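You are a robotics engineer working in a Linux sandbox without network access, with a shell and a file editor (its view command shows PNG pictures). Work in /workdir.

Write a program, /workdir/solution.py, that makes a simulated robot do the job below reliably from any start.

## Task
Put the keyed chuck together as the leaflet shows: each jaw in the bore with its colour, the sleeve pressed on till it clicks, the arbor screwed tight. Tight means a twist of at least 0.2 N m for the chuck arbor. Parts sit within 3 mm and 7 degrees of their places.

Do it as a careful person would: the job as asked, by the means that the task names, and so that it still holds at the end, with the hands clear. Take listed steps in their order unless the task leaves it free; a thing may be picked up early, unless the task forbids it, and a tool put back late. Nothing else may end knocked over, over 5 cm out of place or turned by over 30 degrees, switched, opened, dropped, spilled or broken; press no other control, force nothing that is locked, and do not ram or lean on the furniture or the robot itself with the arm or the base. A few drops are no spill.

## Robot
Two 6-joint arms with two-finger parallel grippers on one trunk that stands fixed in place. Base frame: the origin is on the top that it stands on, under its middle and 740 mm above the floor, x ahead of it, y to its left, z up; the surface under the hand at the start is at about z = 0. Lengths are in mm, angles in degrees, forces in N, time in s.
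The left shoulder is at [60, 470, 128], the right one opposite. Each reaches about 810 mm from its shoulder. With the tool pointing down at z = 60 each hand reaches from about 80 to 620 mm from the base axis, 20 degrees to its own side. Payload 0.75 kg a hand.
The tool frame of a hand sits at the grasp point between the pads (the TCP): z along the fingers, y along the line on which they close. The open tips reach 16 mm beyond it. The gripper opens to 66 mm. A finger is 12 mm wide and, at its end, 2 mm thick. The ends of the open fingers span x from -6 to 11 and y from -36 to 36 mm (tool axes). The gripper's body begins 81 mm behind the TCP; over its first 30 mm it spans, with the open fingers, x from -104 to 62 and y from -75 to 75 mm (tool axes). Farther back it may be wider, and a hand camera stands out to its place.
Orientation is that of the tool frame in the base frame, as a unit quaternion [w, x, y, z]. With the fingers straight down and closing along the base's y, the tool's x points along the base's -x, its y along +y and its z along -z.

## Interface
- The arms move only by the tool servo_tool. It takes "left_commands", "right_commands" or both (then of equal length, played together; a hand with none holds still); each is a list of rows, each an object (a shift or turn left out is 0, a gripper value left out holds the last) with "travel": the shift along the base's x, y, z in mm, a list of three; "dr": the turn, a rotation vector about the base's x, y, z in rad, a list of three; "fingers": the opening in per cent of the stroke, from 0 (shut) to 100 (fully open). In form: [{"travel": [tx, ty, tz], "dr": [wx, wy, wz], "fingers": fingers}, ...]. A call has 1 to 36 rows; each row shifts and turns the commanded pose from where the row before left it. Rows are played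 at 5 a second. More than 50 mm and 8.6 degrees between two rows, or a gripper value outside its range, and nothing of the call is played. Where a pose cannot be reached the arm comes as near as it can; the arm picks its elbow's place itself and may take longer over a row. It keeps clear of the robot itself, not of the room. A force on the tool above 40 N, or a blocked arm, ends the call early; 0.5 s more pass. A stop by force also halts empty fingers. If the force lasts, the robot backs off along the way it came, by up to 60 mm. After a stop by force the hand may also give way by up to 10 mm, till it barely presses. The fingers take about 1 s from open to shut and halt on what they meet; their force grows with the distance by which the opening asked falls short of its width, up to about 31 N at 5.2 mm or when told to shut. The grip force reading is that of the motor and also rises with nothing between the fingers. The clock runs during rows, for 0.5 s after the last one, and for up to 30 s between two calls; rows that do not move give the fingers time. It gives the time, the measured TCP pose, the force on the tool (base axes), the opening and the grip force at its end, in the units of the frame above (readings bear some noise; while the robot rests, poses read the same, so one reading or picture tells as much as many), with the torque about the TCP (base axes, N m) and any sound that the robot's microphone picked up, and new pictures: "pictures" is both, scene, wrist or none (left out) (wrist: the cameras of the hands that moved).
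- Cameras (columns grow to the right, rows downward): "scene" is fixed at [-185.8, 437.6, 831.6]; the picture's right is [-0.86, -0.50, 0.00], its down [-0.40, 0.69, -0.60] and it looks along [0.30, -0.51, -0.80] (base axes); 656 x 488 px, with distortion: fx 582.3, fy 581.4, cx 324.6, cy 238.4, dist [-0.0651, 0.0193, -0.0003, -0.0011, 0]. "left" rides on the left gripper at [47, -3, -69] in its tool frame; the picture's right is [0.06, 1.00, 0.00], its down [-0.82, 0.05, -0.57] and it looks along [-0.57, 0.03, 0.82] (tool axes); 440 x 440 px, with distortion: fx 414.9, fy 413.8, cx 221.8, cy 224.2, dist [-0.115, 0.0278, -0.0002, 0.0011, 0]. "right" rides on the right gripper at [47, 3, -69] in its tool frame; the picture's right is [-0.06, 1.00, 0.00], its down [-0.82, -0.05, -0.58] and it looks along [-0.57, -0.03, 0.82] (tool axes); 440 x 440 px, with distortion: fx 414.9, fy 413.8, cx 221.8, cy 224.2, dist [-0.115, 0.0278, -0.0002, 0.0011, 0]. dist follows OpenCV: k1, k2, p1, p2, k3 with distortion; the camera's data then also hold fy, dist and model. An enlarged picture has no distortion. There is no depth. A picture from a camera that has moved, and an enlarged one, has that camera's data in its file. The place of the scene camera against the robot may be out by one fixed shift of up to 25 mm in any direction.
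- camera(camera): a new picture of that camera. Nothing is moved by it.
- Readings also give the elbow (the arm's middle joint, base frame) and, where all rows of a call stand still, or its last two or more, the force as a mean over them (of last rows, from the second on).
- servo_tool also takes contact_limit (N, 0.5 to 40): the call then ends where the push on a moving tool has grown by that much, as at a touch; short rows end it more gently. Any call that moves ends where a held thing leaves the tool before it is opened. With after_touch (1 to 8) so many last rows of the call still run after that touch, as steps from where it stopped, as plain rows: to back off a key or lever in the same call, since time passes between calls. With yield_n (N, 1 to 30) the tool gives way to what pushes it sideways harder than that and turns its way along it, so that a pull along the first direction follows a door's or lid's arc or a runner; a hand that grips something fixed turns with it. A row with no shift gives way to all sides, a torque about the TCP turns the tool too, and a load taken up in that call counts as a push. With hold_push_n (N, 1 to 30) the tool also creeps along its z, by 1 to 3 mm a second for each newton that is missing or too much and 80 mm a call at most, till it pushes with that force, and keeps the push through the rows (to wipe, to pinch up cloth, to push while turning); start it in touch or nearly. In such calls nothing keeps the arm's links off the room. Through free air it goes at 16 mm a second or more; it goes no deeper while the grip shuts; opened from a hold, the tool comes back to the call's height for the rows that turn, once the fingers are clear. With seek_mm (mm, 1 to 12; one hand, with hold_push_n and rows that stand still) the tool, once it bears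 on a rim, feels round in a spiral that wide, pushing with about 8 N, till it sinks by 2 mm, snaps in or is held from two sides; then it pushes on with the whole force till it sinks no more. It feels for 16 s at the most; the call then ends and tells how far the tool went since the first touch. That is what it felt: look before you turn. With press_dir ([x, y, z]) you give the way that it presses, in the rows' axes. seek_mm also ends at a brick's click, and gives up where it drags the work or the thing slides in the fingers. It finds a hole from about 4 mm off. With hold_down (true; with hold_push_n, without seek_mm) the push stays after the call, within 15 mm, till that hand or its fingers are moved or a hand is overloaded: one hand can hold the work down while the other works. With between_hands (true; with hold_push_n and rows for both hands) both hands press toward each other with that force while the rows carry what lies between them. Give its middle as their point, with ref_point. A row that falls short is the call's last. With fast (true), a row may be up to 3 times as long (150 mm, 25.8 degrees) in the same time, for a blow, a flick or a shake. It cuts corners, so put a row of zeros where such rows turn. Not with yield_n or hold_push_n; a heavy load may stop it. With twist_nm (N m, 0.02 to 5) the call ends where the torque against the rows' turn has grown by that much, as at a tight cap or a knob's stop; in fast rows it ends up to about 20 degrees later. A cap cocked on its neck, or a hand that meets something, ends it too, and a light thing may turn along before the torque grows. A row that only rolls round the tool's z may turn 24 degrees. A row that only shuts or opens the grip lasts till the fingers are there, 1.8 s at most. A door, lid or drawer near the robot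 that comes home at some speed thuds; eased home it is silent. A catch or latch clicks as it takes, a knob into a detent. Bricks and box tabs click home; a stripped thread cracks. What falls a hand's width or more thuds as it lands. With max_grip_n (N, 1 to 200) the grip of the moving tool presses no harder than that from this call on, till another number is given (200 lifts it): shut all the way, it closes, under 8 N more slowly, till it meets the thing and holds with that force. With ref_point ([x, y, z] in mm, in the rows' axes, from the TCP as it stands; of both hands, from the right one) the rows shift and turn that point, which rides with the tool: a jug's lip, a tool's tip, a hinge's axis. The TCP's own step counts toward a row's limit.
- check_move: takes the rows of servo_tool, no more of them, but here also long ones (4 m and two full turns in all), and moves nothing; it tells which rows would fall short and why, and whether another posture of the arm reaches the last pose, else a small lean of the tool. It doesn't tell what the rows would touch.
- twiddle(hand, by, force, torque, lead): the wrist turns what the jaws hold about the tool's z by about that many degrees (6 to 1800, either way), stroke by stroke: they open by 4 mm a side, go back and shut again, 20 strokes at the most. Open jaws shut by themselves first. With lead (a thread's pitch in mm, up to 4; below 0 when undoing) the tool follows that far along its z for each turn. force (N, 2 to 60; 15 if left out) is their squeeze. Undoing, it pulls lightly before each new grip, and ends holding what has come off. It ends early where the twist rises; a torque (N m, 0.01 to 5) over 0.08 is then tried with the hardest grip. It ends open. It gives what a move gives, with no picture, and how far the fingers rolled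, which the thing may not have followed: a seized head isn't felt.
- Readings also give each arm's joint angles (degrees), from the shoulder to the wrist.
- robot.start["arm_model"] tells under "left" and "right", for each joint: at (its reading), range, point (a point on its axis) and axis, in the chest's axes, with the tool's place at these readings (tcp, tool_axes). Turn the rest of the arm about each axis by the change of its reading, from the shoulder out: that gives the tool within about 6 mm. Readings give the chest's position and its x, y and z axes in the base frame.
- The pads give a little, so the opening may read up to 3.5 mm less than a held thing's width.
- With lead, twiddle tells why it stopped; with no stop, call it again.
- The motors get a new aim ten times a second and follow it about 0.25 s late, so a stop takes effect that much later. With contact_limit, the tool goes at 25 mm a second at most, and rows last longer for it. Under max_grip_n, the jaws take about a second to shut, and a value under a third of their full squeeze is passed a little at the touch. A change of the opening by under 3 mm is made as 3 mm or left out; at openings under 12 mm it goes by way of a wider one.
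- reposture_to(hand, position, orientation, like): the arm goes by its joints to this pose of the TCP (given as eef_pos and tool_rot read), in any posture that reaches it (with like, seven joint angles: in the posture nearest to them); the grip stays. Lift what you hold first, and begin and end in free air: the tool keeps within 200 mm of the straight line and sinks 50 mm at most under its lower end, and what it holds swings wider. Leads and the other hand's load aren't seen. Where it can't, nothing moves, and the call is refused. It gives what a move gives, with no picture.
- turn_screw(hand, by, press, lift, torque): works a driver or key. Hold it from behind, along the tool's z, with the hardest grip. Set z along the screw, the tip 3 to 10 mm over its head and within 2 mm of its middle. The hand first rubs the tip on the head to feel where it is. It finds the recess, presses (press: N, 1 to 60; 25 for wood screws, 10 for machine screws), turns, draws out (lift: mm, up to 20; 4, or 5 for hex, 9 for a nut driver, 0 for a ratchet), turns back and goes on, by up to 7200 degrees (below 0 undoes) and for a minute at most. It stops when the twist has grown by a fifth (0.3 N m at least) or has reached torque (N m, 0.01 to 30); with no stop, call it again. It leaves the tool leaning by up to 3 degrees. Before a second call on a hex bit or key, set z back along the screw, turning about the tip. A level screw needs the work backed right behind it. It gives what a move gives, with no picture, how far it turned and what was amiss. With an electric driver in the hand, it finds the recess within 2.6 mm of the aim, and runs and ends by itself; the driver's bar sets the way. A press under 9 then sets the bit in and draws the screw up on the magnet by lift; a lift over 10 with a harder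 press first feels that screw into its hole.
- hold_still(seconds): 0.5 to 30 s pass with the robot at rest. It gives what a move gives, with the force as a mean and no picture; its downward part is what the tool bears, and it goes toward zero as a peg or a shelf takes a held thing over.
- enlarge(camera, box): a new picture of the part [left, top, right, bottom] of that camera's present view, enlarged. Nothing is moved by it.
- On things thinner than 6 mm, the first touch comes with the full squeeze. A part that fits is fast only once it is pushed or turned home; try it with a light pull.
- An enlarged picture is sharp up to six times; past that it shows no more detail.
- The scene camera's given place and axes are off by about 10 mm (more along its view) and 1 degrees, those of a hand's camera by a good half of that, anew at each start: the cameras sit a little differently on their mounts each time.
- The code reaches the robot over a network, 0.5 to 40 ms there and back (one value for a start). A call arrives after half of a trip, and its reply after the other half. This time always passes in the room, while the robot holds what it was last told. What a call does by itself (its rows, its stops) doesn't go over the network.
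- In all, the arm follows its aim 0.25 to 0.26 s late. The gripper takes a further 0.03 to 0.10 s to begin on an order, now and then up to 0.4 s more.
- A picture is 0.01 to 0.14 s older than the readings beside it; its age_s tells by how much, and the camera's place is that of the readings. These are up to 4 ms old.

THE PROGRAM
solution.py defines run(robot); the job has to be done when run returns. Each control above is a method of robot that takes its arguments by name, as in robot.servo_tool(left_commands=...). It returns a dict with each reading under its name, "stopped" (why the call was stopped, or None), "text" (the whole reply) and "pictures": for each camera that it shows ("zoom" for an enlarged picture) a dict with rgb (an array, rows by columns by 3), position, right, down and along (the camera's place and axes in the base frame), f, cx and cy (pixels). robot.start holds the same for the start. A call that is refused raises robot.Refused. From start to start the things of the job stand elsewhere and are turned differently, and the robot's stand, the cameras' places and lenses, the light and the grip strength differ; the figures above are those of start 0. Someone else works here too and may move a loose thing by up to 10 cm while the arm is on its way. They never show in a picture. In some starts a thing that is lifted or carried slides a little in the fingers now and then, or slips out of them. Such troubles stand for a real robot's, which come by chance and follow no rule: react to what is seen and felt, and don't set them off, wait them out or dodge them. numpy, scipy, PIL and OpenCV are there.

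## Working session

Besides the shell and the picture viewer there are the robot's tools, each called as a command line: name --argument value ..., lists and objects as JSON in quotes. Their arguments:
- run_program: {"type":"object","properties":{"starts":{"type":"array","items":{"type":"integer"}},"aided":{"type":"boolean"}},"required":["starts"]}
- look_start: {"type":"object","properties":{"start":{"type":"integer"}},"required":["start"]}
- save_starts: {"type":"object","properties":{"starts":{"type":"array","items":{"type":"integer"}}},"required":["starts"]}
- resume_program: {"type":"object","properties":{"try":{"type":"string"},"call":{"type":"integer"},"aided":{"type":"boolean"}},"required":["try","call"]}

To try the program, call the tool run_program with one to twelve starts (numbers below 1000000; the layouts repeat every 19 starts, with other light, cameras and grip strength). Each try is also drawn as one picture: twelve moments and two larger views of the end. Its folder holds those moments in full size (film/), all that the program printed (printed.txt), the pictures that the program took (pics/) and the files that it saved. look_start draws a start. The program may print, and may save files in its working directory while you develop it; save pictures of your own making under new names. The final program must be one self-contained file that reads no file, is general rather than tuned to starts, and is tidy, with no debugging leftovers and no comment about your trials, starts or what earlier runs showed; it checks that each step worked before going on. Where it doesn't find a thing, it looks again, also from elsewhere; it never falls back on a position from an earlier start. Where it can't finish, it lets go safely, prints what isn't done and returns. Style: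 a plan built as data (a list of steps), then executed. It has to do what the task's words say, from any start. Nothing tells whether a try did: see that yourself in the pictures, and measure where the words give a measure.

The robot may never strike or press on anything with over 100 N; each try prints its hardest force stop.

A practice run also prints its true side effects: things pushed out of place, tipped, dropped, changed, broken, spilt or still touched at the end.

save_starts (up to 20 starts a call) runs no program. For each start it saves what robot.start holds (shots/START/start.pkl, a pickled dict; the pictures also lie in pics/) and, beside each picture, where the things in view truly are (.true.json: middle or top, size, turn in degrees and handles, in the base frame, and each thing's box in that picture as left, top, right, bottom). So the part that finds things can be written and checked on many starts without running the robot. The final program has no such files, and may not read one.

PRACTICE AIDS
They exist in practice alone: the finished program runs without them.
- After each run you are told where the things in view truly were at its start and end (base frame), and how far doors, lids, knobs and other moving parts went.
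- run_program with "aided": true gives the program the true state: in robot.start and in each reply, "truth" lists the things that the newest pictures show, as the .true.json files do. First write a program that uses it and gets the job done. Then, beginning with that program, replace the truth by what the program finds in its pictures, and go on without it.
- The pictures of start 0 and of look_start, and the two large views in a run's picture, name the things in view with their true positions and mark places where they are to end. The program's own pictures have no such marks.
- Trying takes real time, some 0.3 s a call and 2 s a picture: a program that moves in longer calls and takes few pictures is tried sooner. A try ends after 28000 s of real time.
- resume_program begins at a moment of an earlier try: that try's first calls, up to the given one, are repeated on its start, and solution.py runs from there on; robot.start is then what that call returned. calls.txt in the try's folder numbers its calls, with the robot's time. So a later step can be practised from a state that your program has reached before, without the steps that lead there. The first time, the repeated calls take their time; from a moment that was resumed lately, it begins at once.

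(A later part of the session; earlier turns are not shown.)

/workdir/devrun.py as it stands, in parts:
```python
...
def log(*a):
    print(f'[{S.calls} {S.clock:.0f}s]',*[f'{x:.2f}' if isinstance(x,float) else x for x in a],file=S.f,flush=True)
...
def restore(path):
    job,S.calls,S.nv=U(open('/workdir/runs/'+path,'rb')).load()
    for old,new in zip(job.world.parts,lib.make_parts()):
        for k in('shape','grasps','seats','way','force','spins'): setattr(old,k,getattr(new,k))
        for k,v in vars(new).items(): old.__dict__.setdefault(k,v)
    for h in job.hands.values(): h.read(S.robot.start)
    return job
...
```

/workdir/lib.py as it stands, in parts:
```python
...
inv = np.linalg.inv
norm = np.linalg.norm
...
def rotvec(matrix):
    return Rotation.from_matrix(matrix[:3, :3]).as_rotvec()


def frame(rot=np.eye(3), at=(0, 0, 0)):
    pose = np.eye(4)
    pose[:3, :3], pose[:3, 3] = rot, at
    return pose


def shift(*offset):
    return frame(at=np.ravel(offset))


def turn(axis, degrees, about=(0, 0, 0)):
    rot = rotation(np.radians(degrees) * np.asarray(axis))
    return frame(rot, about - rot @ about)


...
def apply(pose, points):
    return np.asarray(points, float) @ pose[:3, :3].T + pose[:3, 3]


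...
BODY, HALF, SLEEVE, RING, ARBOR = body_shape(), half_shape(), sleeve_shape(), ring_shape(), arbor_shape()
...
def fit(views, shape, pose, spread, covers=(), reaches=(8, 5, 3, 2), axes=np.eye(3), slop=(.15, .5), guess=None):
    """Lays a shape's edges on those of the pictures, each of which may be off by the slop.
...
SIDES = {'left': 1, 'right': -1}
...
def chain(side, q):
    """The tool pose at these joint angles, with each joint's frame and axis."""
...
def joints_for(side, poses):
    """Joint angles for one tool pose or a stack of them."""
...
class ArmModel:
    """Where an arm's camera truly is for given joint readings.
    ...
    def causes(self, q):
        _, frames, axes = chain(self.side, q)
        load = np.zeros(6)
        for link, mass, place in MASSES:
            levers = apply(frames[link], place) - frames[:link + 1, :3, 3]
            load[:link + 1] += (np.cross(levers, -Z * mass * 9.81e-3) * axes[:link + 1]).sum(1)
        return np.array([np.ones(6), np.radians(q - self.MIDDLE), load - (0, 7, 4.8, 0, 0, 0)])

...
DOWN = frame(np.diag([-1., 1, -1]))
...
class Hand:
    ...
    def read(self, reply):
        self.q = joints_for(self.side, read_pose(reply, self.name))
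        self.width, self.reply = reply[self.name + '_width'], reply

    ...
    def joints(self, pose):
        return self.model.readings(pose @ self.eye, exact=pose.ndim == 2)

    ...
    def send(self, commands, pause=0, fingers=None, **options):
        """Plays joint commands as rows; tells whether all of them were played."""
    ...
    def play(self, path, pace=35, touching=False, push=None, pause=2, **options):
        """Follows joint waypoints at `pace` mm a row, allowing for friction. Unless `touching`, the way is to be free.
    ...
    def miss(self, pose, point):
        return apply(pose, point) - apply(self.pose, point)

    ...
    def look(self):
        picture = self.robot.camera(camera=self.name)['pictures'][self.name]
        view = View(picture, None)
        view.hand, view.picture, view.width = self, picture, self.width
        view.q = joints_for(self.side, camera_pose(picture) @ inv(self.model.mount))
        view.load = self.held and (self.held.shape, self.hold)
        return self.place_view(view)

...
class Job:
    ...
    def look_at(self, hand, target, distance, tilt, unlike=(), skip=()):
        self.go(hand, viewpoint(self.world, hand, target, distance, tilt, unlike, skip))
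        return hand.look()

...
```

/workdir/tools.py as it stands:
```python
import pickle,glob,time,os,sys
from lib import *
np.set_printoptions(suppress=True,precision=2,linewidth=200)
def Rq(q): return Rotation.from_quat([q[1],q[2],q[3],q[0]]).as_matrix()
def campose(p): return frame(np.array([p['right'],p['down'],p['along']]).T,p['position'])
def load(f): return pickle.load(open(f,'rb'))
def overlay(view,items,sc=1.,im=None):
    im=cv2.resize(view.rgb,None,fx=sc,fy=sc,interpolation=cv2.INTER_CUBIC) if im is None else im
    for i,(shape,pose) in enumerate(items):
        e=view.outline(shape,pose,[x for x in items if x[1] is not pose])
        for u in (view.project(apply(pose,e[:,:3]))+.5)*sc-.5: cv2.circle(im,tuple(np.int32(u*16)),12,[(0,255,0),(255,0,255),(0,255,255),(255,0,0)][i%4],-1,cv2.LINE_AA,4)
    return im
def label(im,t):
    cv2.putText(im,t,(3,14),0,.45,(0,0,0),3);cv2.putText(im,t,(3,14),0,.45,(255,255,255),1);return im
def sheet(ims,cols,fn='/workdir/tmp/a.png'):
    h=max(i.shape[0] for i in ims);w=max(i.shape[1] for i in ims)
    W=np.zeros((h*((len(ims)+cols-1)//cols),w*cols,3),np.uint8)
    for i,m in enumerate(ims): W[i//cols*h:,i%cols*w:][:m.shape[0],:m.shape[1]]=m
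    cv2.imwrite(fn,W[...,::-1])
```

```bash
cd /workdir; cat > an13.py <<'E'
from tools import *
S=load(glob.glob('runs/'+sys.argv[1]+'*/sends.pkl')[0]);a,b=int(sys.argv[2]),int(sys.argv[3])
S=[s for s in S if a<=s['call']<=b];c=0
for s in S[1:]:
    c=c+s['cmd'][-1]-s['q0']-s['u0']
    print(s['call'],'cmd',c.round(1)+0,'J',(s['J']-S[0]['J']).round(1)+0,'q-J',(s['q']-s['J']).round(1)+0,(s['P'][:3,3]-chain(1 if s['h']=='left' else -1,s['J'])[0][:3,3]).round(1))
E
python an13.py 021 0 999
```

```text
114 cmd [0.  0.  0.  0.1 0.  0. ] J [ 0.   0.  -0.1  0.2  0.1  0. ] q-J [ 0.  -0.1  0.2  0.  -0.1  0. ] [-0.2  0.8 -0.3]
115 cmd [0.  0.  0.  0.2 0.  0. ] J [ 0.   0.  -0.3  0.2  0.3  0. ] q-J [ 0.  -0.1  0.2  0.1 -0.2  0. ] [-0.1  0.2  0. ]
116 cmd [0.  0.  0.  0.3 0.  0. ] J [ 0.   0.  -0.3  0.2  0.3  0. ] q-J [ 0.  -0.1  0.  -0.1 -0.1  0.1] [0.  0.1 0.4]
117 cmd [0.  0.  0.  0.4 0.  0. ] J [ 0.   0.  -0.4  0.2  0.3  0. ] q-J [ 0.  -0.2  0.2  0.  -0.2  0. ] [0.  0.5 0.3]
118 cmd [0.  0.  0.  0.5 0.  0. ] J [ 0.  -0.1 -0.4  0.4  0.3 -0.2] q-J [ 0.  -0.1  0.2  0.1 -0.2  0. ] [ 0.   0.3 -0.2]
119 cmd [0.  0.  0.  0.6 0.  0. ] J [ 0.  -0.1 -0.4  0.4  0.3 -0.2] q-J [-0.1 -0.1  0.2  0.1 -0.1  0. ] [ 0.1  0.3 -0. ]
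120 cmd [0.  0.  0.  0.7 0.  0. ] J [ 0.  -0.1 -0.5  0.7  0.5 -0.3] q-J [ 0.  -0.1  0.2  0.1 -0.1  0.1] [-0.1  0.6  0. ]
121 cmd [0.  0.  0.  0.8 0.  0. ] J [ 0.  -0.1 -0.6  0.8  0.7 -0.3] q-J [-0.1 -0.1  0.1  0.1  0.  -0.1] [-0.   0.5  0.2]
122 cmd [0.  0.  0.  0.9 0.  0. ] J [ 0.  -0.1 -0.6  0.8  0.7 -0.3] q-J [ 0.  -0.1  0.1  0.  -0.1  0. ] [0.1 0.4 0.5]
123 cmd [0. 0. 0. 1. 0. 0.] J [ 0.  -0.1 -0.6  0.8  0.7 -0.3] q-J [ 0.  -0.2  0.1 -0.1 -0.1  0. ] [0.1 0.4 0.7]
124 cmd [0.  0.  0.  0.9 0.  0. ] J [ 0.  -0.2 -0.7  0.8  0.7 -0.3] q-J [ 0.   0.   0.1 -0.1  0.   0. ] [-0.   0.6 -0.5]
125 cmd [0.  0.  0.  0.8 0.  0. ] J [ 0.  -0.2 -0.7  0.8  0.7 -0.3] q-J [ 0.   0.   0.1 -0.1  0.   0. ] [ 0.1  0.6 -0.3]
126 cmd [0.  0.  0.  0.7 0.  0. ] J [ 0.  -0.2 -0.7  0.8  0.7 -0.3] q-J [ 0.   0.   0.1 -0.1  0.1  0. ] [ 0.1  0.6 -0.1]
127 cmd [0.  0.  0.  0.6 0.  0. ] J [-0.1 -0.2 -0.7  0.8  0.7 -0.3] q-J [ 0.1 -0.1  0.2  0.  -0.1  0. ] [-0.7  0.4 -0. ]
128 cmd [0.  0.  0.  0.5 0.  0. ] J [-0.1 -0.2 -0.7  0.8  0.5 -0.3] q-J [ 0.  -0.1  0.1  0.   0.   0. ] [-0.5  0.4  0.2]
129 cmd [0.  0.  0.  0.4 0.  0. ] J [-0.1 -0.2 -0.7  0.8  0.5 -0.3] q-J [ 0.  -0.1  0.1  0.   0.   0.1] [-0.5  0.4  0.3]
130 cmd [0.  0.  0.  0.3 0.  0. ] J [-0.1 -0.2 -0.7  0.8  0.5 -0.4] q-J [ 0.  -0.1  0.   0.   0.1  0. ] [-0.5  0.4  0.4]
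131 cmd [0.  0.  0.  0.2 0.  0. ] J [-0.2 -0.3 -0.7  0.8  0.5 -0.6] q-J [ 0.  -0.1  0.2  0.  -0.2  0. ] [ 0.2  0.6 -0.4]
132 cmd [0.  0.  0.  0.1 0.  0. ] J [-0.2 -0.3 -0.8  0.3  0.8 -0.5] q-J [ 0.  -0.1  0.1  0.  -0.2  0. ] [ 0. -0. -0.]
133 cmd [0. 0. 0. 0. 0. 0.] J [-0.2 -0.3 -0.9  0.3  0.8 -0.5] q-J [ 0.  -0.1  0.2  0.  -0.1  0. ] [-0.1  0.3 -0.4]
134 cmd [ 0.   0.   0.  -0.1  0.   0. ] J [-0.2 -0.3 -0.9  0.3  0.8 -0.5] q-J [ 0.  -0.1  0.1  0.  -0.1  0. ] [-0.   0.3 -0.2]
135 cmd [ 0.   0.   0.  -0.2  0.   0. ] J [-0.2 -0.3 -0.9  0.3  0.8 -0.5] q-J [-0.1 -0.1  0.1  0.1 -0.1 -0.1] [-0.   0.2 -0.1]
136 cmd [ 0.   0.   0.  -0.2  0.1  0. ] J [-0.2 -0.3 -0.9  0.3  0.8 -0.5] q-J [-0.1  0.   0.1  0.1 -0.1 -0.1] [ 0.2  0.2 -0. ]
137 cmd [ 0.   0.   0.  -0.2  0.2  0. ] J [-0.2 -0.3 -0.9  0.3  0.8 -0.5] q-J [-0.1  0.   0.1  0.1 -0.1 -0.1] [ 0.2  0.2 -0. ]
138 cmd [ 0.   0.   0.  -0.2  0.3  0. ] J [-0.2 -0.3 -0.9  0.3  0.8 -0.5] q-J [-0.1  0.   0.1  0.1  0.  -0.1] [0.2 0.2 0.1]
139 cmd [ 0.   0.   0.  -0.2  0.4  0. ] J [-0.2 -0.3 -0.9  0.3  0.8 -0.5] q-J [-0.1 -0.1  0.1  0.1 -0.1 -0.1] [0.2 0.3 0.1]
140 cmd [ 0.   0.   0.  -0.2  0.5  0. ] J [-0.2 -0.3 -0.9  0.   1.  -0.5] q-J [-0.1 -0.1  0.2  0.1 -0.2  0. ] [0.2 0.3 0.3]
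141 cmd [ 0.   0.   0.  -0.2  0.6  0. ] J [-0.2 -0.3 -0.9  0.   1.  -0.5] q-J [-0.1 -0.1  0.2  0.1 -0.2  0. ] [0.2 0.3 0.3]
142 cmd [ 0.   0.   0.  -0.2  0.7  0. ] J [-0.2 -0.3 -0.9  0.   1.  -0.5] q-J [-0.1 -0.1  0.2  0.1 -0.2  0. ] [0.2 0.4 0.3]
143 cmd [ 0.   0.   0.  -0.2  0.8  0. ] J [-0.2 -0.3 -0.6  0.   1.  -0.5] q-J [-0.1 -0.1  0.1  0.1  0.  -0.1] [0.2 0.5 0.5]
144 cmd [ 0.   0.   0.  -0.2  0.9  0. ] J [-0.3 -0.3 -0.6  0.   1.  -0.5] q-J [ 0.  -0.2  0.1  0.1  0.  -0.1] [-0.5  0.4  0.5]
145 cmd [ 0.   0.   0.  -0.2  1.   0. ] J [-0.3 -0.3 -0.6  0.   1.2 -0.5] q-J [ 0.1 -0.2  0.2  0.   0.   0. ] [-0.7  0.7  0.3]
146 cmd [ 0.   0.   0.  -0.2  0.9  0. ] J [-0.3 -0.3 -0.6  0.   1.3 -0.5] q-J [ 0.1 -0.2  0.2  0.  -0.1  0. ] [-0.7  0.4  0.5]
147 cmd [ 0.   0.   0.  -0.2  0.8  0. ] J [-0.3 -0.4 -0.6  0.   1.3 -0.5] q-J [ 0.1 -0.1  0.2  0.  -0.1  0. ] [-0.6  0.3 -0.1]
148 cmd [ 0.   0.   0.  -0.2  0.7  0. ] J [-0.2 -0.4 -0.6  0.   1.3 -0.5] q-J [ 0.  -0.1  0.1  0.   0.   0. ] [0.2 0.4 0.1]
149 cmd [ 0.   0.   0.  -0.2  0.6  0. ] J [-0.2 -0.4 -0.7  0.   1.3 -0.5] q-J [0.  0.  0.  0.  0.  0.1] [ 0.2  0.4 -0.2]
150 cmd [ 0.   0.   0.  -0.2  0.5  0. ] J [-0.2 -0.4 -0.9  0.   1.4 -0.5] q-J [ 0.   0.   0.1 -0.1  0.   0.1] [-0.   0.5 -0.4]
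151 cmd [ 0.   0.   0.  -0.2  0.4  0. ] J [-0.2 -0.4 -0.9  0.   1.4 -0.5] q-J [ 0.  -0.1  0.2  0.  -0.2  0.1] [-0.   0.4 -0.2]
152 cmd [ 0.   0.   0.  -0.2  0.3  0. ] J [-0.2 -0.4 -0.9  0.   1.4 -0.5] q-J [ 0.  -0.1  0.2  0.  -0.1  0.1] [ 0.1  0.3 -0.1]
153 cmd [ 0.   0.   0.  -0.2  0.2  0. ] J [-0.2 -0.4 -0.9 -0.1  0.8 -0.2] q-J [ 0.  -0.1  0.1  0.  -0.1  0. ] [0.4 0.4 0.2]
154 cmd [ 0.   0.   0.  -0.2  0.1  0. ] J [-0.2 -0.4 -0.9 -0.1  0.8 -0.2] q-J [ 0.  -0.1  0.1  0.  -0.1  0. ] [0.4 0.4 0.2]
155 cmd [ 0.   0.   0.  -0.2  0.   0. ] J [-0.2 -0.4 -0.9 -0.1  0.8 -0.2] q-J [ 0.  -0.1  0.1  0.  -0.1  0. ] [0.3 0.4 0.2]
156 cmd [ 0.   0.   0.  -0.2 -0.1  0. ] J [-0.2 -0.4 -0.9 -0.1  0.8 -0.2] q-J [ 0.  -0.1  0.1  0.  -0.1  0. ] [0.3 0.4 0.3]
157 cmd [ 0.   0.   0.  -0.2 -0.2  0. ] J [-0.2 -0.4 -0.9 -0.1  0.6 -0.2] q-J [-0.1 -0.1  0.1  0.2  0.  -0.2] [0.1 0.6 0.3]
158 cmd [ 0.1  0.   0.  -0.2 -0.2  0. ] J [-0.2 -0.4 -0.9 -0.1  0.6 -0.2] q-J [-0.1 -0.1  0.1  0.2  0.  -0.2] [0.1 0.6 0.3]
159 cmd [ 0.2  0.   0.  -0.2 -0.2  0. ] J [-0.2 -0.4 -0.9 -0.1  0.6 -0.2] q-J [-0.1 -0.1  0.2  0.2  0.  -0.2] [0.  0.6 0.3]
160 cmd [ 0.3  0.   0.  -0.2 -0.2  0. ] J [-0.1 -0.4 -0.9 -0.1  0.6 -0.4] q-J [ 0.  -0.1  0.   0.   0.   0. ] [-0.2  0.3  0.4]
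161 cmd [ 0.4  0.   0.  -0.2 -0.2  0. ] J [ 0.  -0.4 -0.9 -0.1  0.6 -0.4] q-J [ 0.  -0.1  0.1  0.   0.   0.1] [-0.5  0.2  0.3]
162 cmd [ 0.5  0.   0.  -0.2 -0.2  0. ] J [ 0.2 -0.4 -0.9 -0.1  0.6 -0.3] q-J [ 0.  -0.1  0.   0.   0.   0. ] [0.1 0.2 0.3]
163 cmd [ 0.6  0.   0.  -0.2 -0.2  0. ] J [ 0.3 -0.4 -0.9 -0.1  0.6 -0.2] q-J [ 0.1 -0.1  0.1  0.  -0.1  0.1] [-0.5  0.3  0.4]
164 cmd [ 0.7  0.   0.  -0.2 -0.2  0. ] J [ 0.5 -0.4 -0.9 -0.1  0.6 -0.1] q-J [-0.1 -0.1  0.1  0.1  0.  -0.2] [-0.   0.4  0.2]
165 cmd [ 0.8  0.   0.  -0.2 -0.2  0. ] J [ 0.5 -0.4 -0.9 -0.1  0.5 -0.4] q-J [ 0.  -0.1  0.2  0.  -0.1  0. ] [-0.1  0.5  0.2]
166 cmd [ 0.9  0.   0.  -0.2 -0.2  0. ] J [ 0.5 -0.4 -0.9 -0.1  0.5 -0.4] q-J [ 0.  -0.2  0.2  0.  -0.1  0. ] [-0.1  0.6  0.1]
167 cmd [ 1.   0.   0.  -0.2 -0.2  0. ] J [ 0.6 -0.4 -0.9 -0.1  0.4 -0.4] q-J [ 0.  -0.1  0.2  0.  -0.1  0. ] [-0.6  0.4  0.1]
168 cmd [ 0.9  0.   0.  -0.2 -0.2  0. ] J [ 0.6 -0.4 -0.8 -0.1  0.4 -0.4] q-J [ 0.  -0.1  0.1  0.  -0.1  0. ] [-0.4  0.   0.6]
169 cmd [ 0.8  0.   0.  -0.2 -0.2  0. ] J [ 0.6 -0.5 -0.8 -0.1  0.4 -0.4] q-J [ 0.   0.   0.1  0.  -0.1  0. ] [-0.4  0.  -0.2]
170 cmd [ 0.7  0.   0.  -0.2 -0.2  0. ] J [ 0.6 -0.5 -0.8 -0.1  0.4 -0.4] q-J [ 0.   0.   0.1  0.  -0.1  0. ] [-0.4  0.  -0.3]
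171 cmd [ 0.6  0.   0.  -0.2 -0.2  0. ] J [ 0.6 -0.5 -0.8 -0.1  0.4 -0.5] q-J [ 0.  -0.1  0.1  0.1 -0.1  0. ] [-0.1  0.2 -0.3]
172 cmd [ 0.5  0.   0.  -0.2 -0.2  0. ] J [ 0.5 -0.5 -0.8 -0.1  0.3 -0.4] q-J [0.  0.  0.1 0.1 0.  0.1] [-0.6  0.2 -0.3]
173 cmd [ 0.4  0.   0.  -0.2 -0.2  0. ] J [ 0.5 -0.5 -0.7 -0.1  0.3 -0.4] q-J [0.  0.  0.  0.1 0.  0.1] [-0.4 -0.1  0.3]
174 cmd [ 0.3  0.   0.  -0.2 -0.2  0. ] J [ 0.3 -0.5 -0.7 -0.1  0.3 -0.4] q-J [ 0.  -0.1  0.1  0.1 -0.1  0.1] [-0.3 -0.   0.4]
175 cmd [ 0.2  0.   0.  -0.2 -0.2  0. ] J [ 0.3 -0.5 -0.7 -0.1  0.3 -0.4] q-J [ 0.  -0.1  0.1  0.1 -0.1  0. ] [-0.2 -0.   0.4]
176 cmd [ 0.1  0.   0.  -0.2 -0.2  0. ] J [ 0.  -0.5 -0.7 -0.1  0.4 -0.4] q-J [ 0.1 -0.1  0.1  0.   0.   0.1] [-0.6 -0.   0.2]
177 cmd [ 0.   0.   0.  -0.2 -0.2  0. ] J [ 0.  -0.5 -0.7 -0.1  0.4 -0.4] q-J [ 0.1 -0.1  0.   0.   0.   0.1] [-0.5 -0.   0.2]
178 cmd [-0.1  0.   0.  -0.2 -0.2  0. ] J [-0.2 -0.5 -0.7 -0.1  0.4 -0.4] q-J [ 0.1 -0.1  0.2  0.  -0.1  0. ] [-0.5  0.1  0.2]
179 cmd [-0.2  0.   0.  -0.2 -0.2  0. ] J [-0.4 -0.5 -0.8 -0.1  0.6 -0.6] q-J [0.  0.  0.1 0.1 0.  0. ] [-0.4  0.2 -0.1]
180 cmd [-0.2  0.2  0.  -0.2 -0.2  0. ] J [-0.4 -0.5 -0.8  0.   0.6 -0.6] q-J [0. 0. 0. 0. 0. 0.] [-0.1  0.3 -0.1]
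181 cmd [-0.2  0.3  0.  -0.2 -0.2  0. ] J [-0.4 -0.5 -0.8  0.   0.6 -0.7] q-J [0.  0.  0.  0.  0.  0.1] [-0.1  0.3 -0.1]
182 cmd [-0.2  0.5  0.  -0.2 -0.2  0. ] J [-0.4 -0.5 -0.8  0.   0.5 -0.5] q-J [0.  0.  0.1 0.  0.1 0.1] [-0.3  0.6 -0.3]
183 cmd [-0.2  0.6  0.  -0.2 -0.2  0. ] J [-0.4 -0.5 -0.7  0.   0.4 -0.5] q-J [0.  0.  0.  0.1 0.  0. ] [-0.   0.1  0.2]
184 cmd [-0.2  0.8  0.  -0.2 -0.2  0. ] J [-0.4 -0.4 -0.7 -0.2  0.5 -0.5] q-J [ 0.  -0.1  0.   0.1  0.   0.1] [-0.3  0.1  0.4]
185 cmd [-0.2  0.9  0.  -0.2 -0.2  0. ] J [-0.4 -0.3 -0.7 -0.2  0.5 -0.5] q-J [0.  0.  0.  0.1 0.  0.1] [-0.2 -0.1  0. ]
186 cmd [-0.2  1.1  0.  -0.2 -0.2  0. ] J [-0.4 -0.1 -0.8 -0.1  0.4 -0.5] q-J [ 0.  -0.1  0.2  0.   0.   0. ] [-0.3  0.5  0.2]
187 cmd [-0.2  1.2  0.  -0.2 -0.2  0. ] J [-0.4  0.1 -0.8  0.   0.5 -0.5] q-J [ 0.  -0.1  0.3  0.  -0.2  0.1] [-0.2  0.4 -0.3]
188 cmd [-0.2  1.4  0.  -0.2 -0.2  0. ] J [-0.4  0.2 -0.8  0.   0.4 -0.5] q-J [ 0.  -0.1  0.2  0.  -0.2  0. ] [-0.1  0.5 -0.2]
189 cmd [-0.2  1.5  0.  -0.2 -0.2  0. ] J [-0.4  0.4 -0.7 -0.1  0.2 -0.6] q-J [0.  0.  0.  0.1 0.1 0.1] [-0.5  0.2  0.1]
190 cmd [-0.2  1.4  0.  -0.2 -0.2  0. ] J [-0.4  0.4 -0.7 -0.1  0.6 -0.5] q-J [0. 0. 0. 0. 0. 0.] [0.  0.1 0.1]
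191 cmd [-0.2  1.2  0.  -0.2 -0.2  0. ] J [-0.4  0.4 -0.8 -0.1  0.6 -0.5] q-J [ 0.  -0.1  0.2  0.1 -0.1  0. ] [-0.2  0.4 -0.4]
192 cmd [-0.2  1.1  0.  -0.2 -0.2  0. ] J [-0.4  0.4 -0.8 -0.1  0.4 -0.5] q-J [0.  0.  0.1 0.1 0.  0. ] [-0.3  0.3 -0.4]
193 cmd [-0.2  0.9  0.  -0.2 -0.2  0. ] J [-0.4  0.4 -0.8 -0.1  0.4 -0.5] q-J [0.  0.  0.1 0.1 0.  0. ] [-0.4  0.3 -0.4]
194 cmd [-0.2  0.8  0.  -0.2 -0.2  0. ] J [-0.4  0.4 -0.8 -0.1  0.4 -0.5] q-J [0.  0.  0.1 0.1 0.  0. ] [-0.4  0.3 -0.3]
195 cmd [-0.2  0.6  0.  -0.2 -0.2  0. ] J [-0.4  0.4 -0.8 -0.1  0.5 -0.5] q-J [0.  0.  0.  0.  0.1 0.1] [-0.4  0.2 -0.2]
196 cmd [-0.2  0.5  0.  -0.2 -0.2  0. ] J [-0.4  0.4 -0.8 -0.1  0.6 -0.5] q-J [0.  0.  0.  0.  0.  0.1] [-0.2  0.   0.1]
197 cmd [-0.2  0.3  0.  -0.2 -0.2  0. ] J [-0.4  0.4 -0.8 -0.2  0.6 -0.5] q-J [ 0.  -0.2  0.2  0.1 -0.1  0. ] [-0.2  0.4  0.3]
198 cmd [-0.2  0.2  0.  -0.2 -0.2  0. ] J [-0.4  0.4 -0.8  0.1  0.6 -0.6] q-J [ 0.  -0.1  0.1  0.  -0.1  0.1] [0.1 0.1 0.4]
199 cmd [-0.2  0.   0.  -0.2 -0.2  0. ] J [-0.4  0.4 -0.8  0.1  0.6 -0.6] q-J [ 0.  -0.1  0.1  0.  -0.1  0.1] [0.2 0.1 0.6]
200 cmd [-0.2 -0.2  0.  -0.2 -0.2  0. ] J [-0.4  0.3 -0.9  0.1  0.6 -0.6] q-J [0.  0.  0.1 0.  0.  0.1] [ 0.1  0.4 -0.4]
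201 cmd [-0.2 -0.3  0.  -0.2 -0.2  0. ] J [-0.4  0.2 -0.9 -0.1  0.5 -0.6] q-J [ 0.  -0.1  0.2  0.  -0.1  0.1] [-0.   0.5 -0.1]
202 cmd [-0.2 -0.3  0.1 -0.2 -0.2  0. ] J [-0.4  0.1 -0.9 -0.1  0.5 -0.6] q-J [ 0.  -0.2  0.2 -0.1 -0.1  0.1] [-0.3  0.5  0.1]
203 cmd [-0.2 -0.3  0.2 -0.2 -0.2  0. ] J [-0.4 -0.1 -0.6 -0.1  0.3 -0.6] q-J [ 0.  -0.1  0.1  0.1  0.   0.1] [-0.1  0.3  0. ]
204 cmd [-0.2 -0.3  0.3 -0.2 -0.2  0. ] J [-0.4 -0.2 -0.4 -0.1  0.2 -0.6] q-J [-0.1  0.   0.   0.1  0.   0.1] [0.1 0.1 0.1]
205 cmd [-0.2 -0.3  0.4 -0.2 -0.2  0. ] J [-0.4 -0.2 -0.4 -0.1  0.4 -0.6] q-J [ 0.  -0.1  0.1 -0.1 -0.2  0.2] [-0.   0.1  0.4]
206 cmd [-0.2 -0.3  0.5 -0.2 -0.2  0. ] J [-0.4 -0.2 -0.4 -0.1  0.4 -0.6] q-J [ 0.  -0.1  0.1 -0.1 -0.1  0.2] [-0.   0.1  0.6]
207 cmd [-0.2 -0.3  0.6 -0.2 -0.2  0. ] J [-0.4 -0.3 -0.4 -0.1  0.4 -0.6] q-J [ 0.  -0.1  0.1 -0.1 -0.1  0.2] [-0.   0.1 -0.1]
208 cmd [-0.2 -0.3  0.7 -0.2 -0.2  0. ] J [-0.4 -0.3 -0.2 -0.1  0.4 -0.6] q-J [ 0.  -0.2  0.2  0.  -0.2  0.1] [-0.2  0.3  0.1]
209 cmd [-0.2 -0.3  0.8 -0.2 -0.2  0. ] J [-0.4 -0.3  0.  -0.1  0.2 -0.6] q-J [ 0.   0.   0.  -0.1  0.   0.1] [-0.1  0.2 -0. ]
210 cmd [-0.2 -0.3  0.9 -0.2 -0.2  0. ] J [-0.4 -0.3  0.  -0.1  0.2 -0.6] q-J [ 0.  -0.1  0.1 -0.1  0.   0.1] [-0.2  0.3  0.1]
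211 cmd [-0.2 -0.3  1.  -0.2 -0.2  0. ] J [-0.4 -0.3  0.1 -0.1  0.2 -0.6] q-J [ 0.  -0.1  0.  -0.1  0.   0.1] [ 0.  -0.   0.7]
212 cmd [-0.2 -0.3  0.9 -0.2 -0.2  0. ] J [-0.4 -0.4  0.1 -0.1  0.2 -0.6] q-J [ 0.   0.   0.  -0.1  0.   0.1] [ 0.  0. -0.]
213 cmd [-0.2 -0.3  0.8 -0.2 -0.2  0. ] J [-0.4 -0.4  0.1 -0.1  0.4 -0.5] q-J [ 0.   0.   0.  -0.1 -0.1  0. ] [0.3 0.  0.2]
214 cmd [-0.2 -0.3  0.7 -0.2 -0.2  0. ] J [-0.4 -0.4  0.  -0.1  0.4 -0.5] q-J [-0.1 -0.1  0.1  0.1  0.  -0.1] [0.2 0.3 0.1]
215 cmd [-0.2 -0.3  0.6 -0.2 -0.2  0. ] J [-0.4 -0.4 -0.4 -0.1  0.8 -0.5] q-J [0.  0.  0.  0.  0.  0.1] [-0.  -0.   0.1]
216 cmd [-0.2 -0.3  0.5 -0.2 -0.2  0. ] J [-0.4 -0.4 -0.5 -0.1  0.8 -0.5] q-J [0.  0.  0.  0.  0.  0.1] [-0.2  0.2 -0.1]
217 cmd [-0.2 -0.3  0.4 -0.2 -0.2  0. ] J [-0.4 -0.4 -0.5  0.2  0.4 -0.8] q-J [ 0.  -0.1  0.1  0.   0.   0.2] [-0.2  0.5 -0.1]
218 cmd [-0.2 -0.3  0.3 -0.2 -0.2  0. ] J [-0.4 -0.4 -0.5  0.2  0.4 -0.8] q-J [ 0.  -0.1  0.2  0.  -0.1  0.2] [-0.2  0.5 -0. ]
219 cmd [-0.2 -0.3  0.2 -0.2 -0.2  0. ] J [-0.4 -0.4 -0.5  0.2  0.4 -0.8] q-J [ 0.  -0.1  0.2  0.  -0.1  0.1] [-0.2  0.5  0.1]
220 cmd [-0.2 -0.3  0.1 -0.2 -0.2  0. ] J [-0.4 -0.4 -0.6  0.1  0.5 -0.5] q-J [ 0.  -0.1  0.   0.   0.   0.1] [-0.1  0.1  0.5]
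221 cmd [-0.2 -0.3  0.  -0.2 -0.2  0. ] J [-0.4 -0.5 -0.6  0.1  0.4 -0.4] q-J [ 0.  -0.1  0.2  0.  -0.2  0. ] [ 0.1  0.1 -0.1]
222 cmd [-0.2 -0.3 -0.1 -0.2 -0.2  0. ] J [-0.4 -0.5 -0.7  0.   0.4 -0.3] q-J [ 0.  -0.1  0.2  0.1 -0.1  0.1] [-0.   0.4 -0.3]
223 cmd [-0.2 -0.3 -0.2 -0.2 -0.2  0. ] J [-0.4 -0.5 -1.   0.   0.4 -0.3] q-J [ 0.  -0.1  0.   0.   0.1  0. ] [-0.   0.4  0.1]
```

```bash
cd /workdir; cat > solution.py <<'E'
import sys; sys.path.insert(0,'/workdir')
from devrun import *
@guard
def run(robot):
    job=restore('020_start12/ck_red.pkl');h=job.hands['left'];w=job.world
    job.look_at(h,apply(w.body,55*Z),170,24,(),[BODY])
    ref=[]
    def rec(tag):
        v=h.look();m=fit([v],BODY,w.body,(3,6),(),(8,5,3,2,2,2),slop=(.001,.001))
        true=w.body@inv(m.pose)@v.grip
        J=np.delete(h.reply['left_joint angles'],2)
        if not ref: ref.extend([true,h.pose,J,h.joints(true)])
        a,b=[np.r_[p[:3,3]-r[:3,3],np.degrees(rotvec(p@inv(r)))].round(1)+0 for p,r in ((true,ref[0]),(h.pose,ref[1]))]
        log('REC',tag,'true',a,'read',b,'J',(J-ref[2]).round(1)+0,'Jtrue',(h.joints(true)-ref[3]).round(1)+0)
    def raw(rows): h.read(robot.servo_tool(left_commands=rows,pictures='none'))
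    raw([{'travel':[0,0,-8]}]*4+[{'travel':[0,0,0]}]*2);raw([{'travel':[0,0,8]}]*4+[{'travel':[0,0,0]}]*2)
    rec('0')
    for i in range(2): raw([{'travel':[0,0,0]}]*5);rec('zero')
    for i in range(4): raw([{'travel':[0,0.02,0]}]+[{'travel':[0,0,0]}]);rec('tiny')
    for i in range(8): raw([{'travel':[0,0.5,0]}]+[{'travel':[0,0,0]}]);rec('y+.5')
    for i in range(3): raw([{'travel':[0,a,0]} for a in (2,-4,3.5,-2.5,1.5,-.5,0)]);rec('dith y')
    for i in range(3): raw([{'travel':[a,0,a]} for a in (4,-8,7,-5,3,-1,0)]);rec('dith xz')
    for i in range(8): raw([{'travel':[1,0,0]}]+[{'travel':[0,0,0]}]);rec('x+1')
E
```

```text
(no output)
```

resume_program --try "020_start12" --call 112

```text
start 12: the program ran to its end; ended at 244 s after 61 calls; force stops 0; side effects: none; picture: runs/022_start12/film.png
truly, at the start (base frame, mm): chuck body on its stand middle [188.0, 10.0, 50.0], turned -9.0 degrees; red chuck jaw middle [210.0, 253.0, 36.0], turned -83.0 degrees; yellow chuck jaw middle [217.0, 198.0, 36.0], turned -83.0 degrees; blue chuck jaw middle [223.0, 143.0, 36.0], turned -83.0 degrees; split nut half middle [98.0, 167.0, 14.0], turned -23.0 degrees; split nut half middle [131.0, 289.0, 11.0], turned 112.0 degrees; back ring middle [116.0, -224.0, 20.0], turned -92.0 degrees; knurled sleeve middle [175.0, -118.0, 28.0], turned 173.0 degrees; chuck arbor middle [216.0, -288.0, 14.0], turned -97.0 degrees; chuck leaflet middle [401.0, -13.0, 133.0], turned -92.0 degrees; jaw board middle [172.0, 193.0, 16.0], turned -83.0 degrees; sleeve board middle [158.0, -178.0, 13.0], turned -92.0 degrees
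truly, at the end (base frame, mm): chuck body on its stand middle [188.0, 10.0, 50.0], turned -9.0 degrees; red chuck jaw middle [189.0, 22.0, 56.0], turned -74.0 degrees; yellow chuck jaw middle [217.0, 198.0, 36.0], turned -83.0 degrees; blue chuck jaw middle [223.0, 143.0, 36.0], turned -83.0 degrees; split nut half middle [98.0, 167.0, 14.0], turned -23.0 degrees; split nut half middle [131.0, 289.0, 11.0], turned 112.0 degrees; back ring middle [116.0, -224.0, 20.0], turned -92.0 degrees; knurled sleeve middle [175.0, -118.0, 28.0], turned 173.0 degrees; chuck arbor middle [216.0, -288.0, 14.0], turned -97.0 degrees; jaw board middle [172.0, 193.0, 16.0], turned -83.0 degrees; chuck leaflet middle [401.0, -13.0, 133.0], turned -92.0 degrees; sleeve board middle [158.0, -178.0, 13.0], turned -92.0 degrees
```

```bash
cd /workdir; ./o | grep 'REC\|Error' | cut -c12-
```

```text
REC 0 true [0. 0. 0. 0. 0. 0.] read [0. 0. 0. 0. 0. 0.] J [0. 0. 0. 0. 0. 0.] Jtrue [0. 0. 0. 0. 0. 0.]
REC zero true [ 0.2 -0.2  0.5 -0.1  0.   0. ] read [ 0.  -0.4  0.5 -0.1 -0.1 -0.1] J [ 0.   0.  -0.1  0.   0.   0. ] Jtrue [ 0.   0.  -0.1  0.   0.   0. ]
REC zero true [ 0.2 -0.3  1.  -0.1  0.   0. ] read [ 0.1 -0.5  0.9 -0.1 -0.1  0. ] J [ 0.   0.  -0.1  0.   0.   0. ] Jtrue [ 0.  -0.1 -0.1  0.   0.   0. ]
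REC tiny true [ 0.2 -0.3  1.3 -0.2  0.   0. ] read [ 0.1 -0.5  1.2 -0.2  0.   0. ] J [ 0.   0.  -0.1  0.   0.1  0. ] Jtrue [ 0.  -0.1 -0.1  0.   0.   0. ]
REC tiny true [ 0.3 -0.4  1.5 -0.2 -0.1  0. ] read [ 0.1 -0.6  1.5 -0.2  0.   0. ] J [-0.1 -0.1 -0.2  0.   0.1  0. ] Jtrue [ 0.  -0.2 -0.1  0.   0.   0. ]
REC tiny true [ 0.2 -0.5  1.7 -0.2 -0.1  0.1] read [ 0.2 -0.7  1.7 -0.2  0.   0. ] J [-0.1 -0.1 -0.2  0.   0.1  0. ] Jtrue [ 0.  -0.1 -0.2  0.   0.   0.1]
REC tiny true [ 0.3 -0.5  2.  -0.3 -0.1  0. ] read [ 0.4 -0.8  2.  -0.2 -0.1  0. ] J [-0.1 -0.1 -0.2  0.   0.1  0. ] Jtrue [ 0.  -0.2 -0.2  0.   0.   0. ]
REC y+.5 true [ 0.2 -0.5  2.2 -0.3 -0.1  0.1] read [ 0.4 -0.8  2.2 -0.2 -0.1  0. ] J [-0.1 -0.1 -0.2  0.   0.1  0. ] Jtrue [ 0.  -0.2 -0.1  0.   0.   0.1]
REC y+.5 true [ 0.2 -0.4  2.3 -0.3 -0.1  0.1] read [ 0.4 -0.7  2.3 -0.2 -0.1  0. ] J [-0.1 -0.1 -0.2  0.   0.1  0. ] Jtrue [ 0.  -0.2 -0.1  0.   0.   0. ]
REC y+.5 true [ 0.   0.5  1.5 -0.1  0.1  0. ] read [-0.2  0.3  1.3 -0.1 -0.1  0. ] J [-0.1 -0.2  0.   0.   0.1  0. ] Jtrue [-0.1 -0.2  0.1  0.1  0.1  0. ]
REC y+.5 true [-0.5  1.6  0.6  0.1  0.1  0.1] read [-0.5  1.2  0.5  0.2  0.   0.1] J [-0.1 -0.2  0.3  0.   0.1  0. ] Jtrue [-0.1 -0.3  0.3  0.1  0.1  0. ]
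REC y+.5 true [-0.4  1.6  0.7  0.1  0.1  0. ] read [-0.5  1.3  0.6  0.2  0.   0.1] J [-0.1 -0.2  0.4  0.   0.1  0. ] Jtrue [-0.1 -0.3  0.4  0.1  0.1  0. ]
REC y+.5 true [-0.6  1.8  0.8  0.1  0.1  0. ] read [-0.6  1.5  0.7  0.2  0.   0.1] J [-0.1 -0.3  0.4  0.   0.   0. ] Jtrue [ 0.  -0.3  0.4  0.   0.   0. ]
REC y+.5 true [-0.6  1.9  0.9  0.1  0.1  0.1] read [-0.6  1.6  0.9  0.2  0.   0.1] J [-0.1 -0.3  0.5  0.   0.   0. ] Jtrue [ 0.  -0.4  0.5  0.   0.   0. ]
REC y+.5 true [-0.9  2.7  0.2  0.2  0.1  0.1] read [-0.9  2.6  0.2  0.2  0.1  0.1] J [-0.1 -0.4  0.7  0.1 -0.1  0. ] Jtrue [-0.1 -0.5  0.8  0.1 -0.1  0. ]
REC dith y true [-1.   3.6  0.6  0.1  0.1  0.1] read [-0.9  3.3  0.6  0.2  0.1  0.1] J [-0.1 -0.6  1.   0.1 -0.1  0. ] Jtrue [-0.1 -0.7  1.   0.1 -0.2 -0.1]
REC dith y true [-0.7  3.7  1.4  0.   0.1  0.1] read [-0.7  3.5  1.4  0.1  0.1  0.1] J [-0.2 -0.7  1.   0.1 -0.1  0. ] Jtrue [-0.1 -0.8  1.   0.1 -0.2 -0.1]
REC dith y true [-0.8  4.2  1.   0.1  0.2  0. ] read [-0.9  4.1  0.9  0.1  0.1  0.1] J [-0.2 -0.8  1.2  0.1 -0.2 -0.1] Jtrue [-0.1 -0.8  1.1  0.1 -0.1 -0.1]
REC dith xz true [1.3 4.6 1.5 0.  0.2 0.2] read [1.1 4.4 1.5 0.1 0.1 0.1] J [-0.4 -0.8  1.1  0.1 -0.2 -0.3] Jtrue [-0.4 -0.9  1.1  0.1 -0.2 -0.3]
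REC dith xz true [1.1 5.6 0.  0.  0.3 0.2] read [ 1.   5.4 -0.1  0.1  0.1  0.2] J [-0.4 -0.9  1.5  0.1 -0.4 -0.3] Jtrue [-0.5 -0.9  1.6  0.2 -0.4 -0.4]
REC dith xz true [ 1.1  4.6  2.9 -0.1  0.2  0.1] read [ 1.   4.3  2.7 -0.1  0.1  0. ] J [-0.4 -0.9  1.   0.1 -0.1 -0.3] Jtrue [-0.4 -1.   1.   0.1 -0.1 -0.4]
REC x+1 true [ 1.1  4.5  3.  -0.1  0.1  0.1] read [ 1.1  4.3  2.9 -0.1  0.1  0. ] J [-0.4 -0.9  1.   0.1 -0.1 -0.3] Jtrue [-0.4 -1.   1.   0.1 -0.1 -0.4]
REC x+1 true [ 1.2  4.5  3.3 -0.2  0.1  0.1] read [ 1.1  4.2  3.1 -0.1  0.1  0. ] J [-0.4 -0.9  1.   0.1 -0.1 -0.3] Jtrue [-0.4 -1.   1.   0.1 -0.1 -0.4]
REC x+1 true [ 2.4  4.7  3.4 -0.3  0.2  0.1] read [ 2.1  4.4  3.  -0.2  0.1  0.1] J [-0.5 -1.   1.   0.1 -0.1 -0.4] Jtrue [-0.6 -1.   1.   0.2  0.  -0.5]
REC x+1 true [ 3.4  4.8  3.8 -0.4  0.2  0.1] read [ 3.   4.4  3.5 -0.2  0.1  0.1] J [-0.7 -1.   0.9  0.1 -0.1 -0.5] Jtrue [-0.7 -1.   0.9  0.2  0.  -0.7]
REC x+1 true [ 4.4  4.5  4.7 -0.5  0.2  0.1] read [ 4.1  4.3  4.3 -0.3  0.   0.2] J [-0.8 -1.   0.7  0.1  0.  -0.6] Jtrue [-0.8 -1.   0.7  0.2  0.1 -0.8]
REC x+1 true [ 5.1  4.6  5.1 -0.6  0.2  0.1] read [ 4.8  4.2  4.8 -0.4  0.1  0.2] J [-0.9 -1.   0.7  0.1  0.  -0.7] Jtrue [-0.9 -1.   0.7  0.2  0.1 -0.9]
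REC x+1 true [ 6.5  4.8  6.7 -0.6  0.2  0.1] read [ 6.2  4.3  6.4 -0.3  0.1  0. ] J [-1.  -1.   0.4  0.   0.4 -0.8] Jtrue [-1.1 -1.   0.3  0.2  0.4 -1. ]
REC x+1 true [ 7.6  5.2  6.8 -0.5  0.3  0.1] read [ 7.2  4.9  6.4 -0.4  0.1  0.1] J [-1.2 -1.   0.3  0.   0.5 -0.9] Jtrue [-1.2 -0.9  0.2  0.2  0.6 -1.1]
```

```bash
cd /workdir; cat > an14.py <<'E'
from tools import *
for run in sys.argv[1:]:
  S=load(glob.glob('runs/'+run+'*/sends.pkl')[0])
  for h in('left','right'):
    side=SIDES[h];C=None;rows=[];m=ArmModel(side,np.eye(4))
    for s in S:
        if s['h']!=h: continue
        if C is None: C=chain(side,s['q0'])[0]
        a,b=chain(side,s['q0']+s['u0'])[0],chain(side,s['cmd'][-1])[0]
        C=frame(b[:3,:3]@a[:3,:3].T@C[:3,:3],C[:3,3]+b[:3,3]-a[:3,3])
        if not s['ok']: C=chain(side,s['q'])[0];print('stop');continue
        u=joints_for(side,C)-s['q'];d=s['cmd'][-1]-(s['cmd'][-2] if len(s['cmd'])>1 else s['q0']+s['u0'])
        rows.append((u,d,m.causes(s['q'])[2],s['q']-s['q0']))
    U,D,L,M=map(np.array,zip(*rows));out=''
    for j in range(6):
        p,n=(D[:,j]>.3)&(M[:,j]>1),(D[:,j]<-.3)&(M[:,j]<-1)
        if p.sum() and n.sum(): out+=f' J{j+1} c{(U[p,j].mean()+U[n,j].mean())/2:+.2f} b{(U[p,j].mean()-U[n,j].mean())/2:.2f} s{np.r_[U[p,j]-U[p,j].mean(),U[n,j]-U[n,j].mean()].std():.2f};'
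    print(run,h,len(U),out)
    if run=='020' and h=='left':
        for u,d,l,mm in rows[:28]: print('  u',u.round(1),'d',d.round(1),'load',l[1:3].round(1))
E
python an14.py 020 019 015 017_start19 017_start22 018_start30 2>&1 | tail -50; ls runs | tail -30 | tr '\n' ' '
```

```text
020 left 59  J1 c+0.35 b-0.02 s0.43; J2 c+0.44 b0.54 s0.68; J3 c+0.27 b0.53 s0.58; J4 c-0.33 b0.30 s0.52; J5 c-1.28 b0.32 s0.78; J6 c-0.35 b-0.15 s0.69;
  u [ 0.4 -0.1  1.4 -0.7 -0.6  0.1] d [-5.  -1.2  1.1 -0.5  0.9 -5.1] load [-5.1  0.1]
  u [ 0.1  0.6  2.  -0.2 -1.  -1.3] d [5.  1.1 0.6 4.3 1.6 6. ] load [-4.6 -0.1]
  u [ 0.3  0.5  0.6 -0.6 -0.5 -1.2] d [-2.8  4.9 -4.1 -1.3  0.3 -3.3] load [-2.5 -0.2]
  u [ 0.4  0.6  0.1 -0.  -0.3 -0.5] d [ 4.1  4.1 -5.1  1.8 -1.   4.3] load [-0.1 -0.1]
  u [ 0.2 -0.6  1.3  0.2 -0.8 -0.9] d [ 4.2 -3.4  4.   1.2 -2.7  3.6] load [-1.4 -0. ]
  u [ 0.1  0.2  0.4  0.1 -0.  -0.5] d [ 0.1  4.2 -6.4 -0.5  1.5  0.9] load [ 3.2 -0.2]
  u [ 0.3 -0.7 -0.  -0.4 -0.2 -0.8] d [ 0.4 -2.6  6.4 -0.8 -4.6 -6.8] load [1.4 0.1]
  u [ 0.4  0.3 -0.6 -1.1 -0.2 -0.6] d [-1.8  1.6 -1.5  1.2  2.2 -6.7] load [ 2.5 -0.1]
  u [ 0.2 -2.3  1.6 -0.6 -3.5  0.2] d [ 1.  -0.2 -0.2 -2.3 -1.1 -5.5] load [2.5 0.2]
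  u [-0.3 -0.4  1.4  1.1 -2.4 -1.5] d [-2.4  0.5  0.3  4.7 -1.1 -6.2] load [2.9 0.2]
  u [ 0.6 -0.2  1.6 -0.7 -1.2  0.4] d [-1.8 -2.9  2.1 -1.1  1.5  8.7] load [-4.9  0. ]
  u [-0.   1.4 -1.4 -0.2 -0.  -0.3] d [ 4.4  4.5 -2.9  1.4 -2.1  0.9] load [2.  0.1]
  u [-0.4  0.3  1.  -0.7 -0.5 -0.7] d [-5.8 -5.8  3.8 -1.6  2.3 -1.2] load [-5.2  0.1]
  u [ 0.7  1.7  0.6 -0.1 -1.4 -0.2] d [ 1.9  5.3  1.9  2.9 -1.2  1.5] load [-2.8 -0.5]
  u [ 1.5  1.7  0.9  0.3 -2.3 -0.5] d [ 4.2 -5.1  4.3  2.1 -0.7  4. ] load [-5.5 -0.3]
  u [-0.1  2.1 -0.2  0.4 -1.  -1.7] d [ 5.4  5.2 -4.   2.1 -3.2  4. ] load [-3.3 -0.3]
  u [ 0.3  1.5 -0.9 -0.2 -0.2 -0.7] d [-4.5  3.6 -3.9 -1.7  2.1 -3.6] load [-1.3 -0.4]
  u [ 0.2  1.5 -0.9  0.  -0.1 -0.5] d [ 3.4  4.  -5.5  1.4 -0.   3.7] load [ 0.6 -0.2]
  u [ 0.2  0.5  0.2  0.5 -0.9 -1.1] d [ 3.8 -2.9  3.9  1.3 -2.6  2.8] load [-1.  -0.2]
  u [ 1.   0.   1.2 -0.8 -1.   0.7] d [-6.9 -4.5  0.8 -4.   2.6 -6.1] load [-5.2  0.1]
  u [ 0.3  2.2 -0.2  0.3 -1.1 -0.7] d [ 4.2  3.8  1.3  1.9 -4.   2.8] load [-2.2 -0.5]
  u [ 0.8  0.1  1.  -0.9 -2.5  0.1] d [-0.8 -0.7  0.9 -0.1 -0.7 -6.9] load [-3.1 -0.5]
  u [ 1.   0.   0.4 -1.5 -2.4  0.9] d [ 2.9 -0.1 -0.2 -2.3 -1.9 -2. ] load [-3.  -0.3]
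  u [ 1.2  1.1  0.8 -1.7 -2.3  2. ] d [ 0.3  0.7  0.8 -0.5 -1.7  0.8] load [-3.  -0.4]
  u [ 0.9  1.   0.7 -1.2 -1.8  1.5] d [0.  0.2 0.  0.4 0.4 0.3] load [-2.9 -0.4]
  u [ 0.9  1.3  0.5 -1.4 -2.3  1.6] d [-0.   0.4  0.3 -0.  -0.8 -0. ] load [-2.9 -0.5]
  u [ 1.   1.2  0.6 -1.7 -2.8  1.8] d [ 0.   0.   0.  -0.3 -0.4  0. ] load [-2.9 -0.6]
  u [ 0.9  1.2  0.5 -1.6 -2.5  1.6] d [ 0.   0.   0.   0.  -0.3  0. ] load [-2.9 -0.5]
020 right 20  J1 c+0.17 b0.03 s0.25; J2 c+0.12 b0.38 s0.57; J3 c+0.29 b0.36 s0.65; J4 c+0.43 b0.24 s0.59; J5 c-0.39 b-0.06 s0.44; J6 c-0.43 b-0.12 s0.51;
019 left 69  J1 c+0.09 b-0.02 s0.48; J2 c+0.61 b0.45 s0.63; J3 c+0.26 b0.56 s0.58; J4 c-0.08 b0.35 s1.09; J5 c-0.87 b0.23 s0.79; J6 c-0.68 b-0.28 s1.63;
019 right 30  J1 c-0.13 b0.09 s0.37; J2 c+0.22 b0.44 s0.56; J3 c+0.24 b0.54 s0.52; J4 c+0.80 b0.43 s1.42; J5 c-0.40 b0.17 s0.59; J6 c-1.16 b0.03 s1.54;
Traceback (most recent call last):
  File "/workdir/an14.py", line 3, in <module>
    S=load(glob.glob('runs/'+run+'*/sends.pkl')[0])
           ~~~~~~~~~~~~~~~~~~~~~~~~~~~~~~~~~~~~^^^
IndexError: list index out of range
012_start8 012_start9 013_start0 013_start12 014_start12 015_start12 016_start12 017_start19 017_start20 017_start21 017_start22 017_start23 017_start24 017_start25 017_start26 017_start27 017_start28 018_start29 018_start30 018_start31 018_start32 018_start33 018_start34 018_start35 018_start36 018_start37 019_start12 020_start12 021_start12 022_start12 
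```

```bash
cd /workdir; cat > solution.py <<'E'
import sys; sys.path.insert(0,'/workdir')
from devrun import *
@guard
def run(robot):
    job=restore('020_start12/ck_red.pkl');h=job.hands['left'];w=job.world
    rng=np.random.default_rng(1);D=[]
    base=shift(170,60,170)@turn(Y,22)@DOWN
    h.play([h.joints(base)]);h.slack=h.slack
    B=np.array([.12,.55,.3,.2,.22,.15])
    def move(goal,mode,pace):
        q0=h.q.copy();u0=h.slack.copy();d=goal-q0;s=np.sign(d)*(np.abs(d)>.03)
        n=1+int(np.abs(d).max()*5/pace)
        sh=list(np.arange(1,n+1)/n)
        if n>1: sh=sh[:-1]+[1-.4/n,1-.12/n,1]
        cm=[q0+d*k+s*B for k in sh]
        cm+=[cm[-1]]*mode[0]+[goal]
        h.send(cm,0)
        D.append((mode,pace,d,h.q-q0,u0))
        if np.abs(d).max()>3: h.slack=np.zeros(6)
        else: h.slack=np.clip(h.slack,-B,B)*mode[1]
    for rep in range(7):
      for mode in ((1,1),(3,1),(1,0)):
        goal=base@shift(rng.normal(0,25,3))@turn(Z,rng.normal(0,30))@turn(Y,rng.normal(0,4))
        move(h.joints(goal),mode,35)
        for k in range(3): move(h.joints(goal),mode,6);D[-1]+=(k,norm(h.miss(goal,(0,0,10))))
        goal=shift(0,0,-12)@goal
        move(h.joints(goal),mode,4);D[-1]+=(5,norm(h.miss(goal,(0,0,10))))
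        for k in range(3): move(h.joints(goal),mode,6);D[-1]+=(k+6,norm(h.miss(goal,(0,0,10))))
    pickle.dump(D,open('D.pkl','wb'))
E
```

```text
(no output)
```

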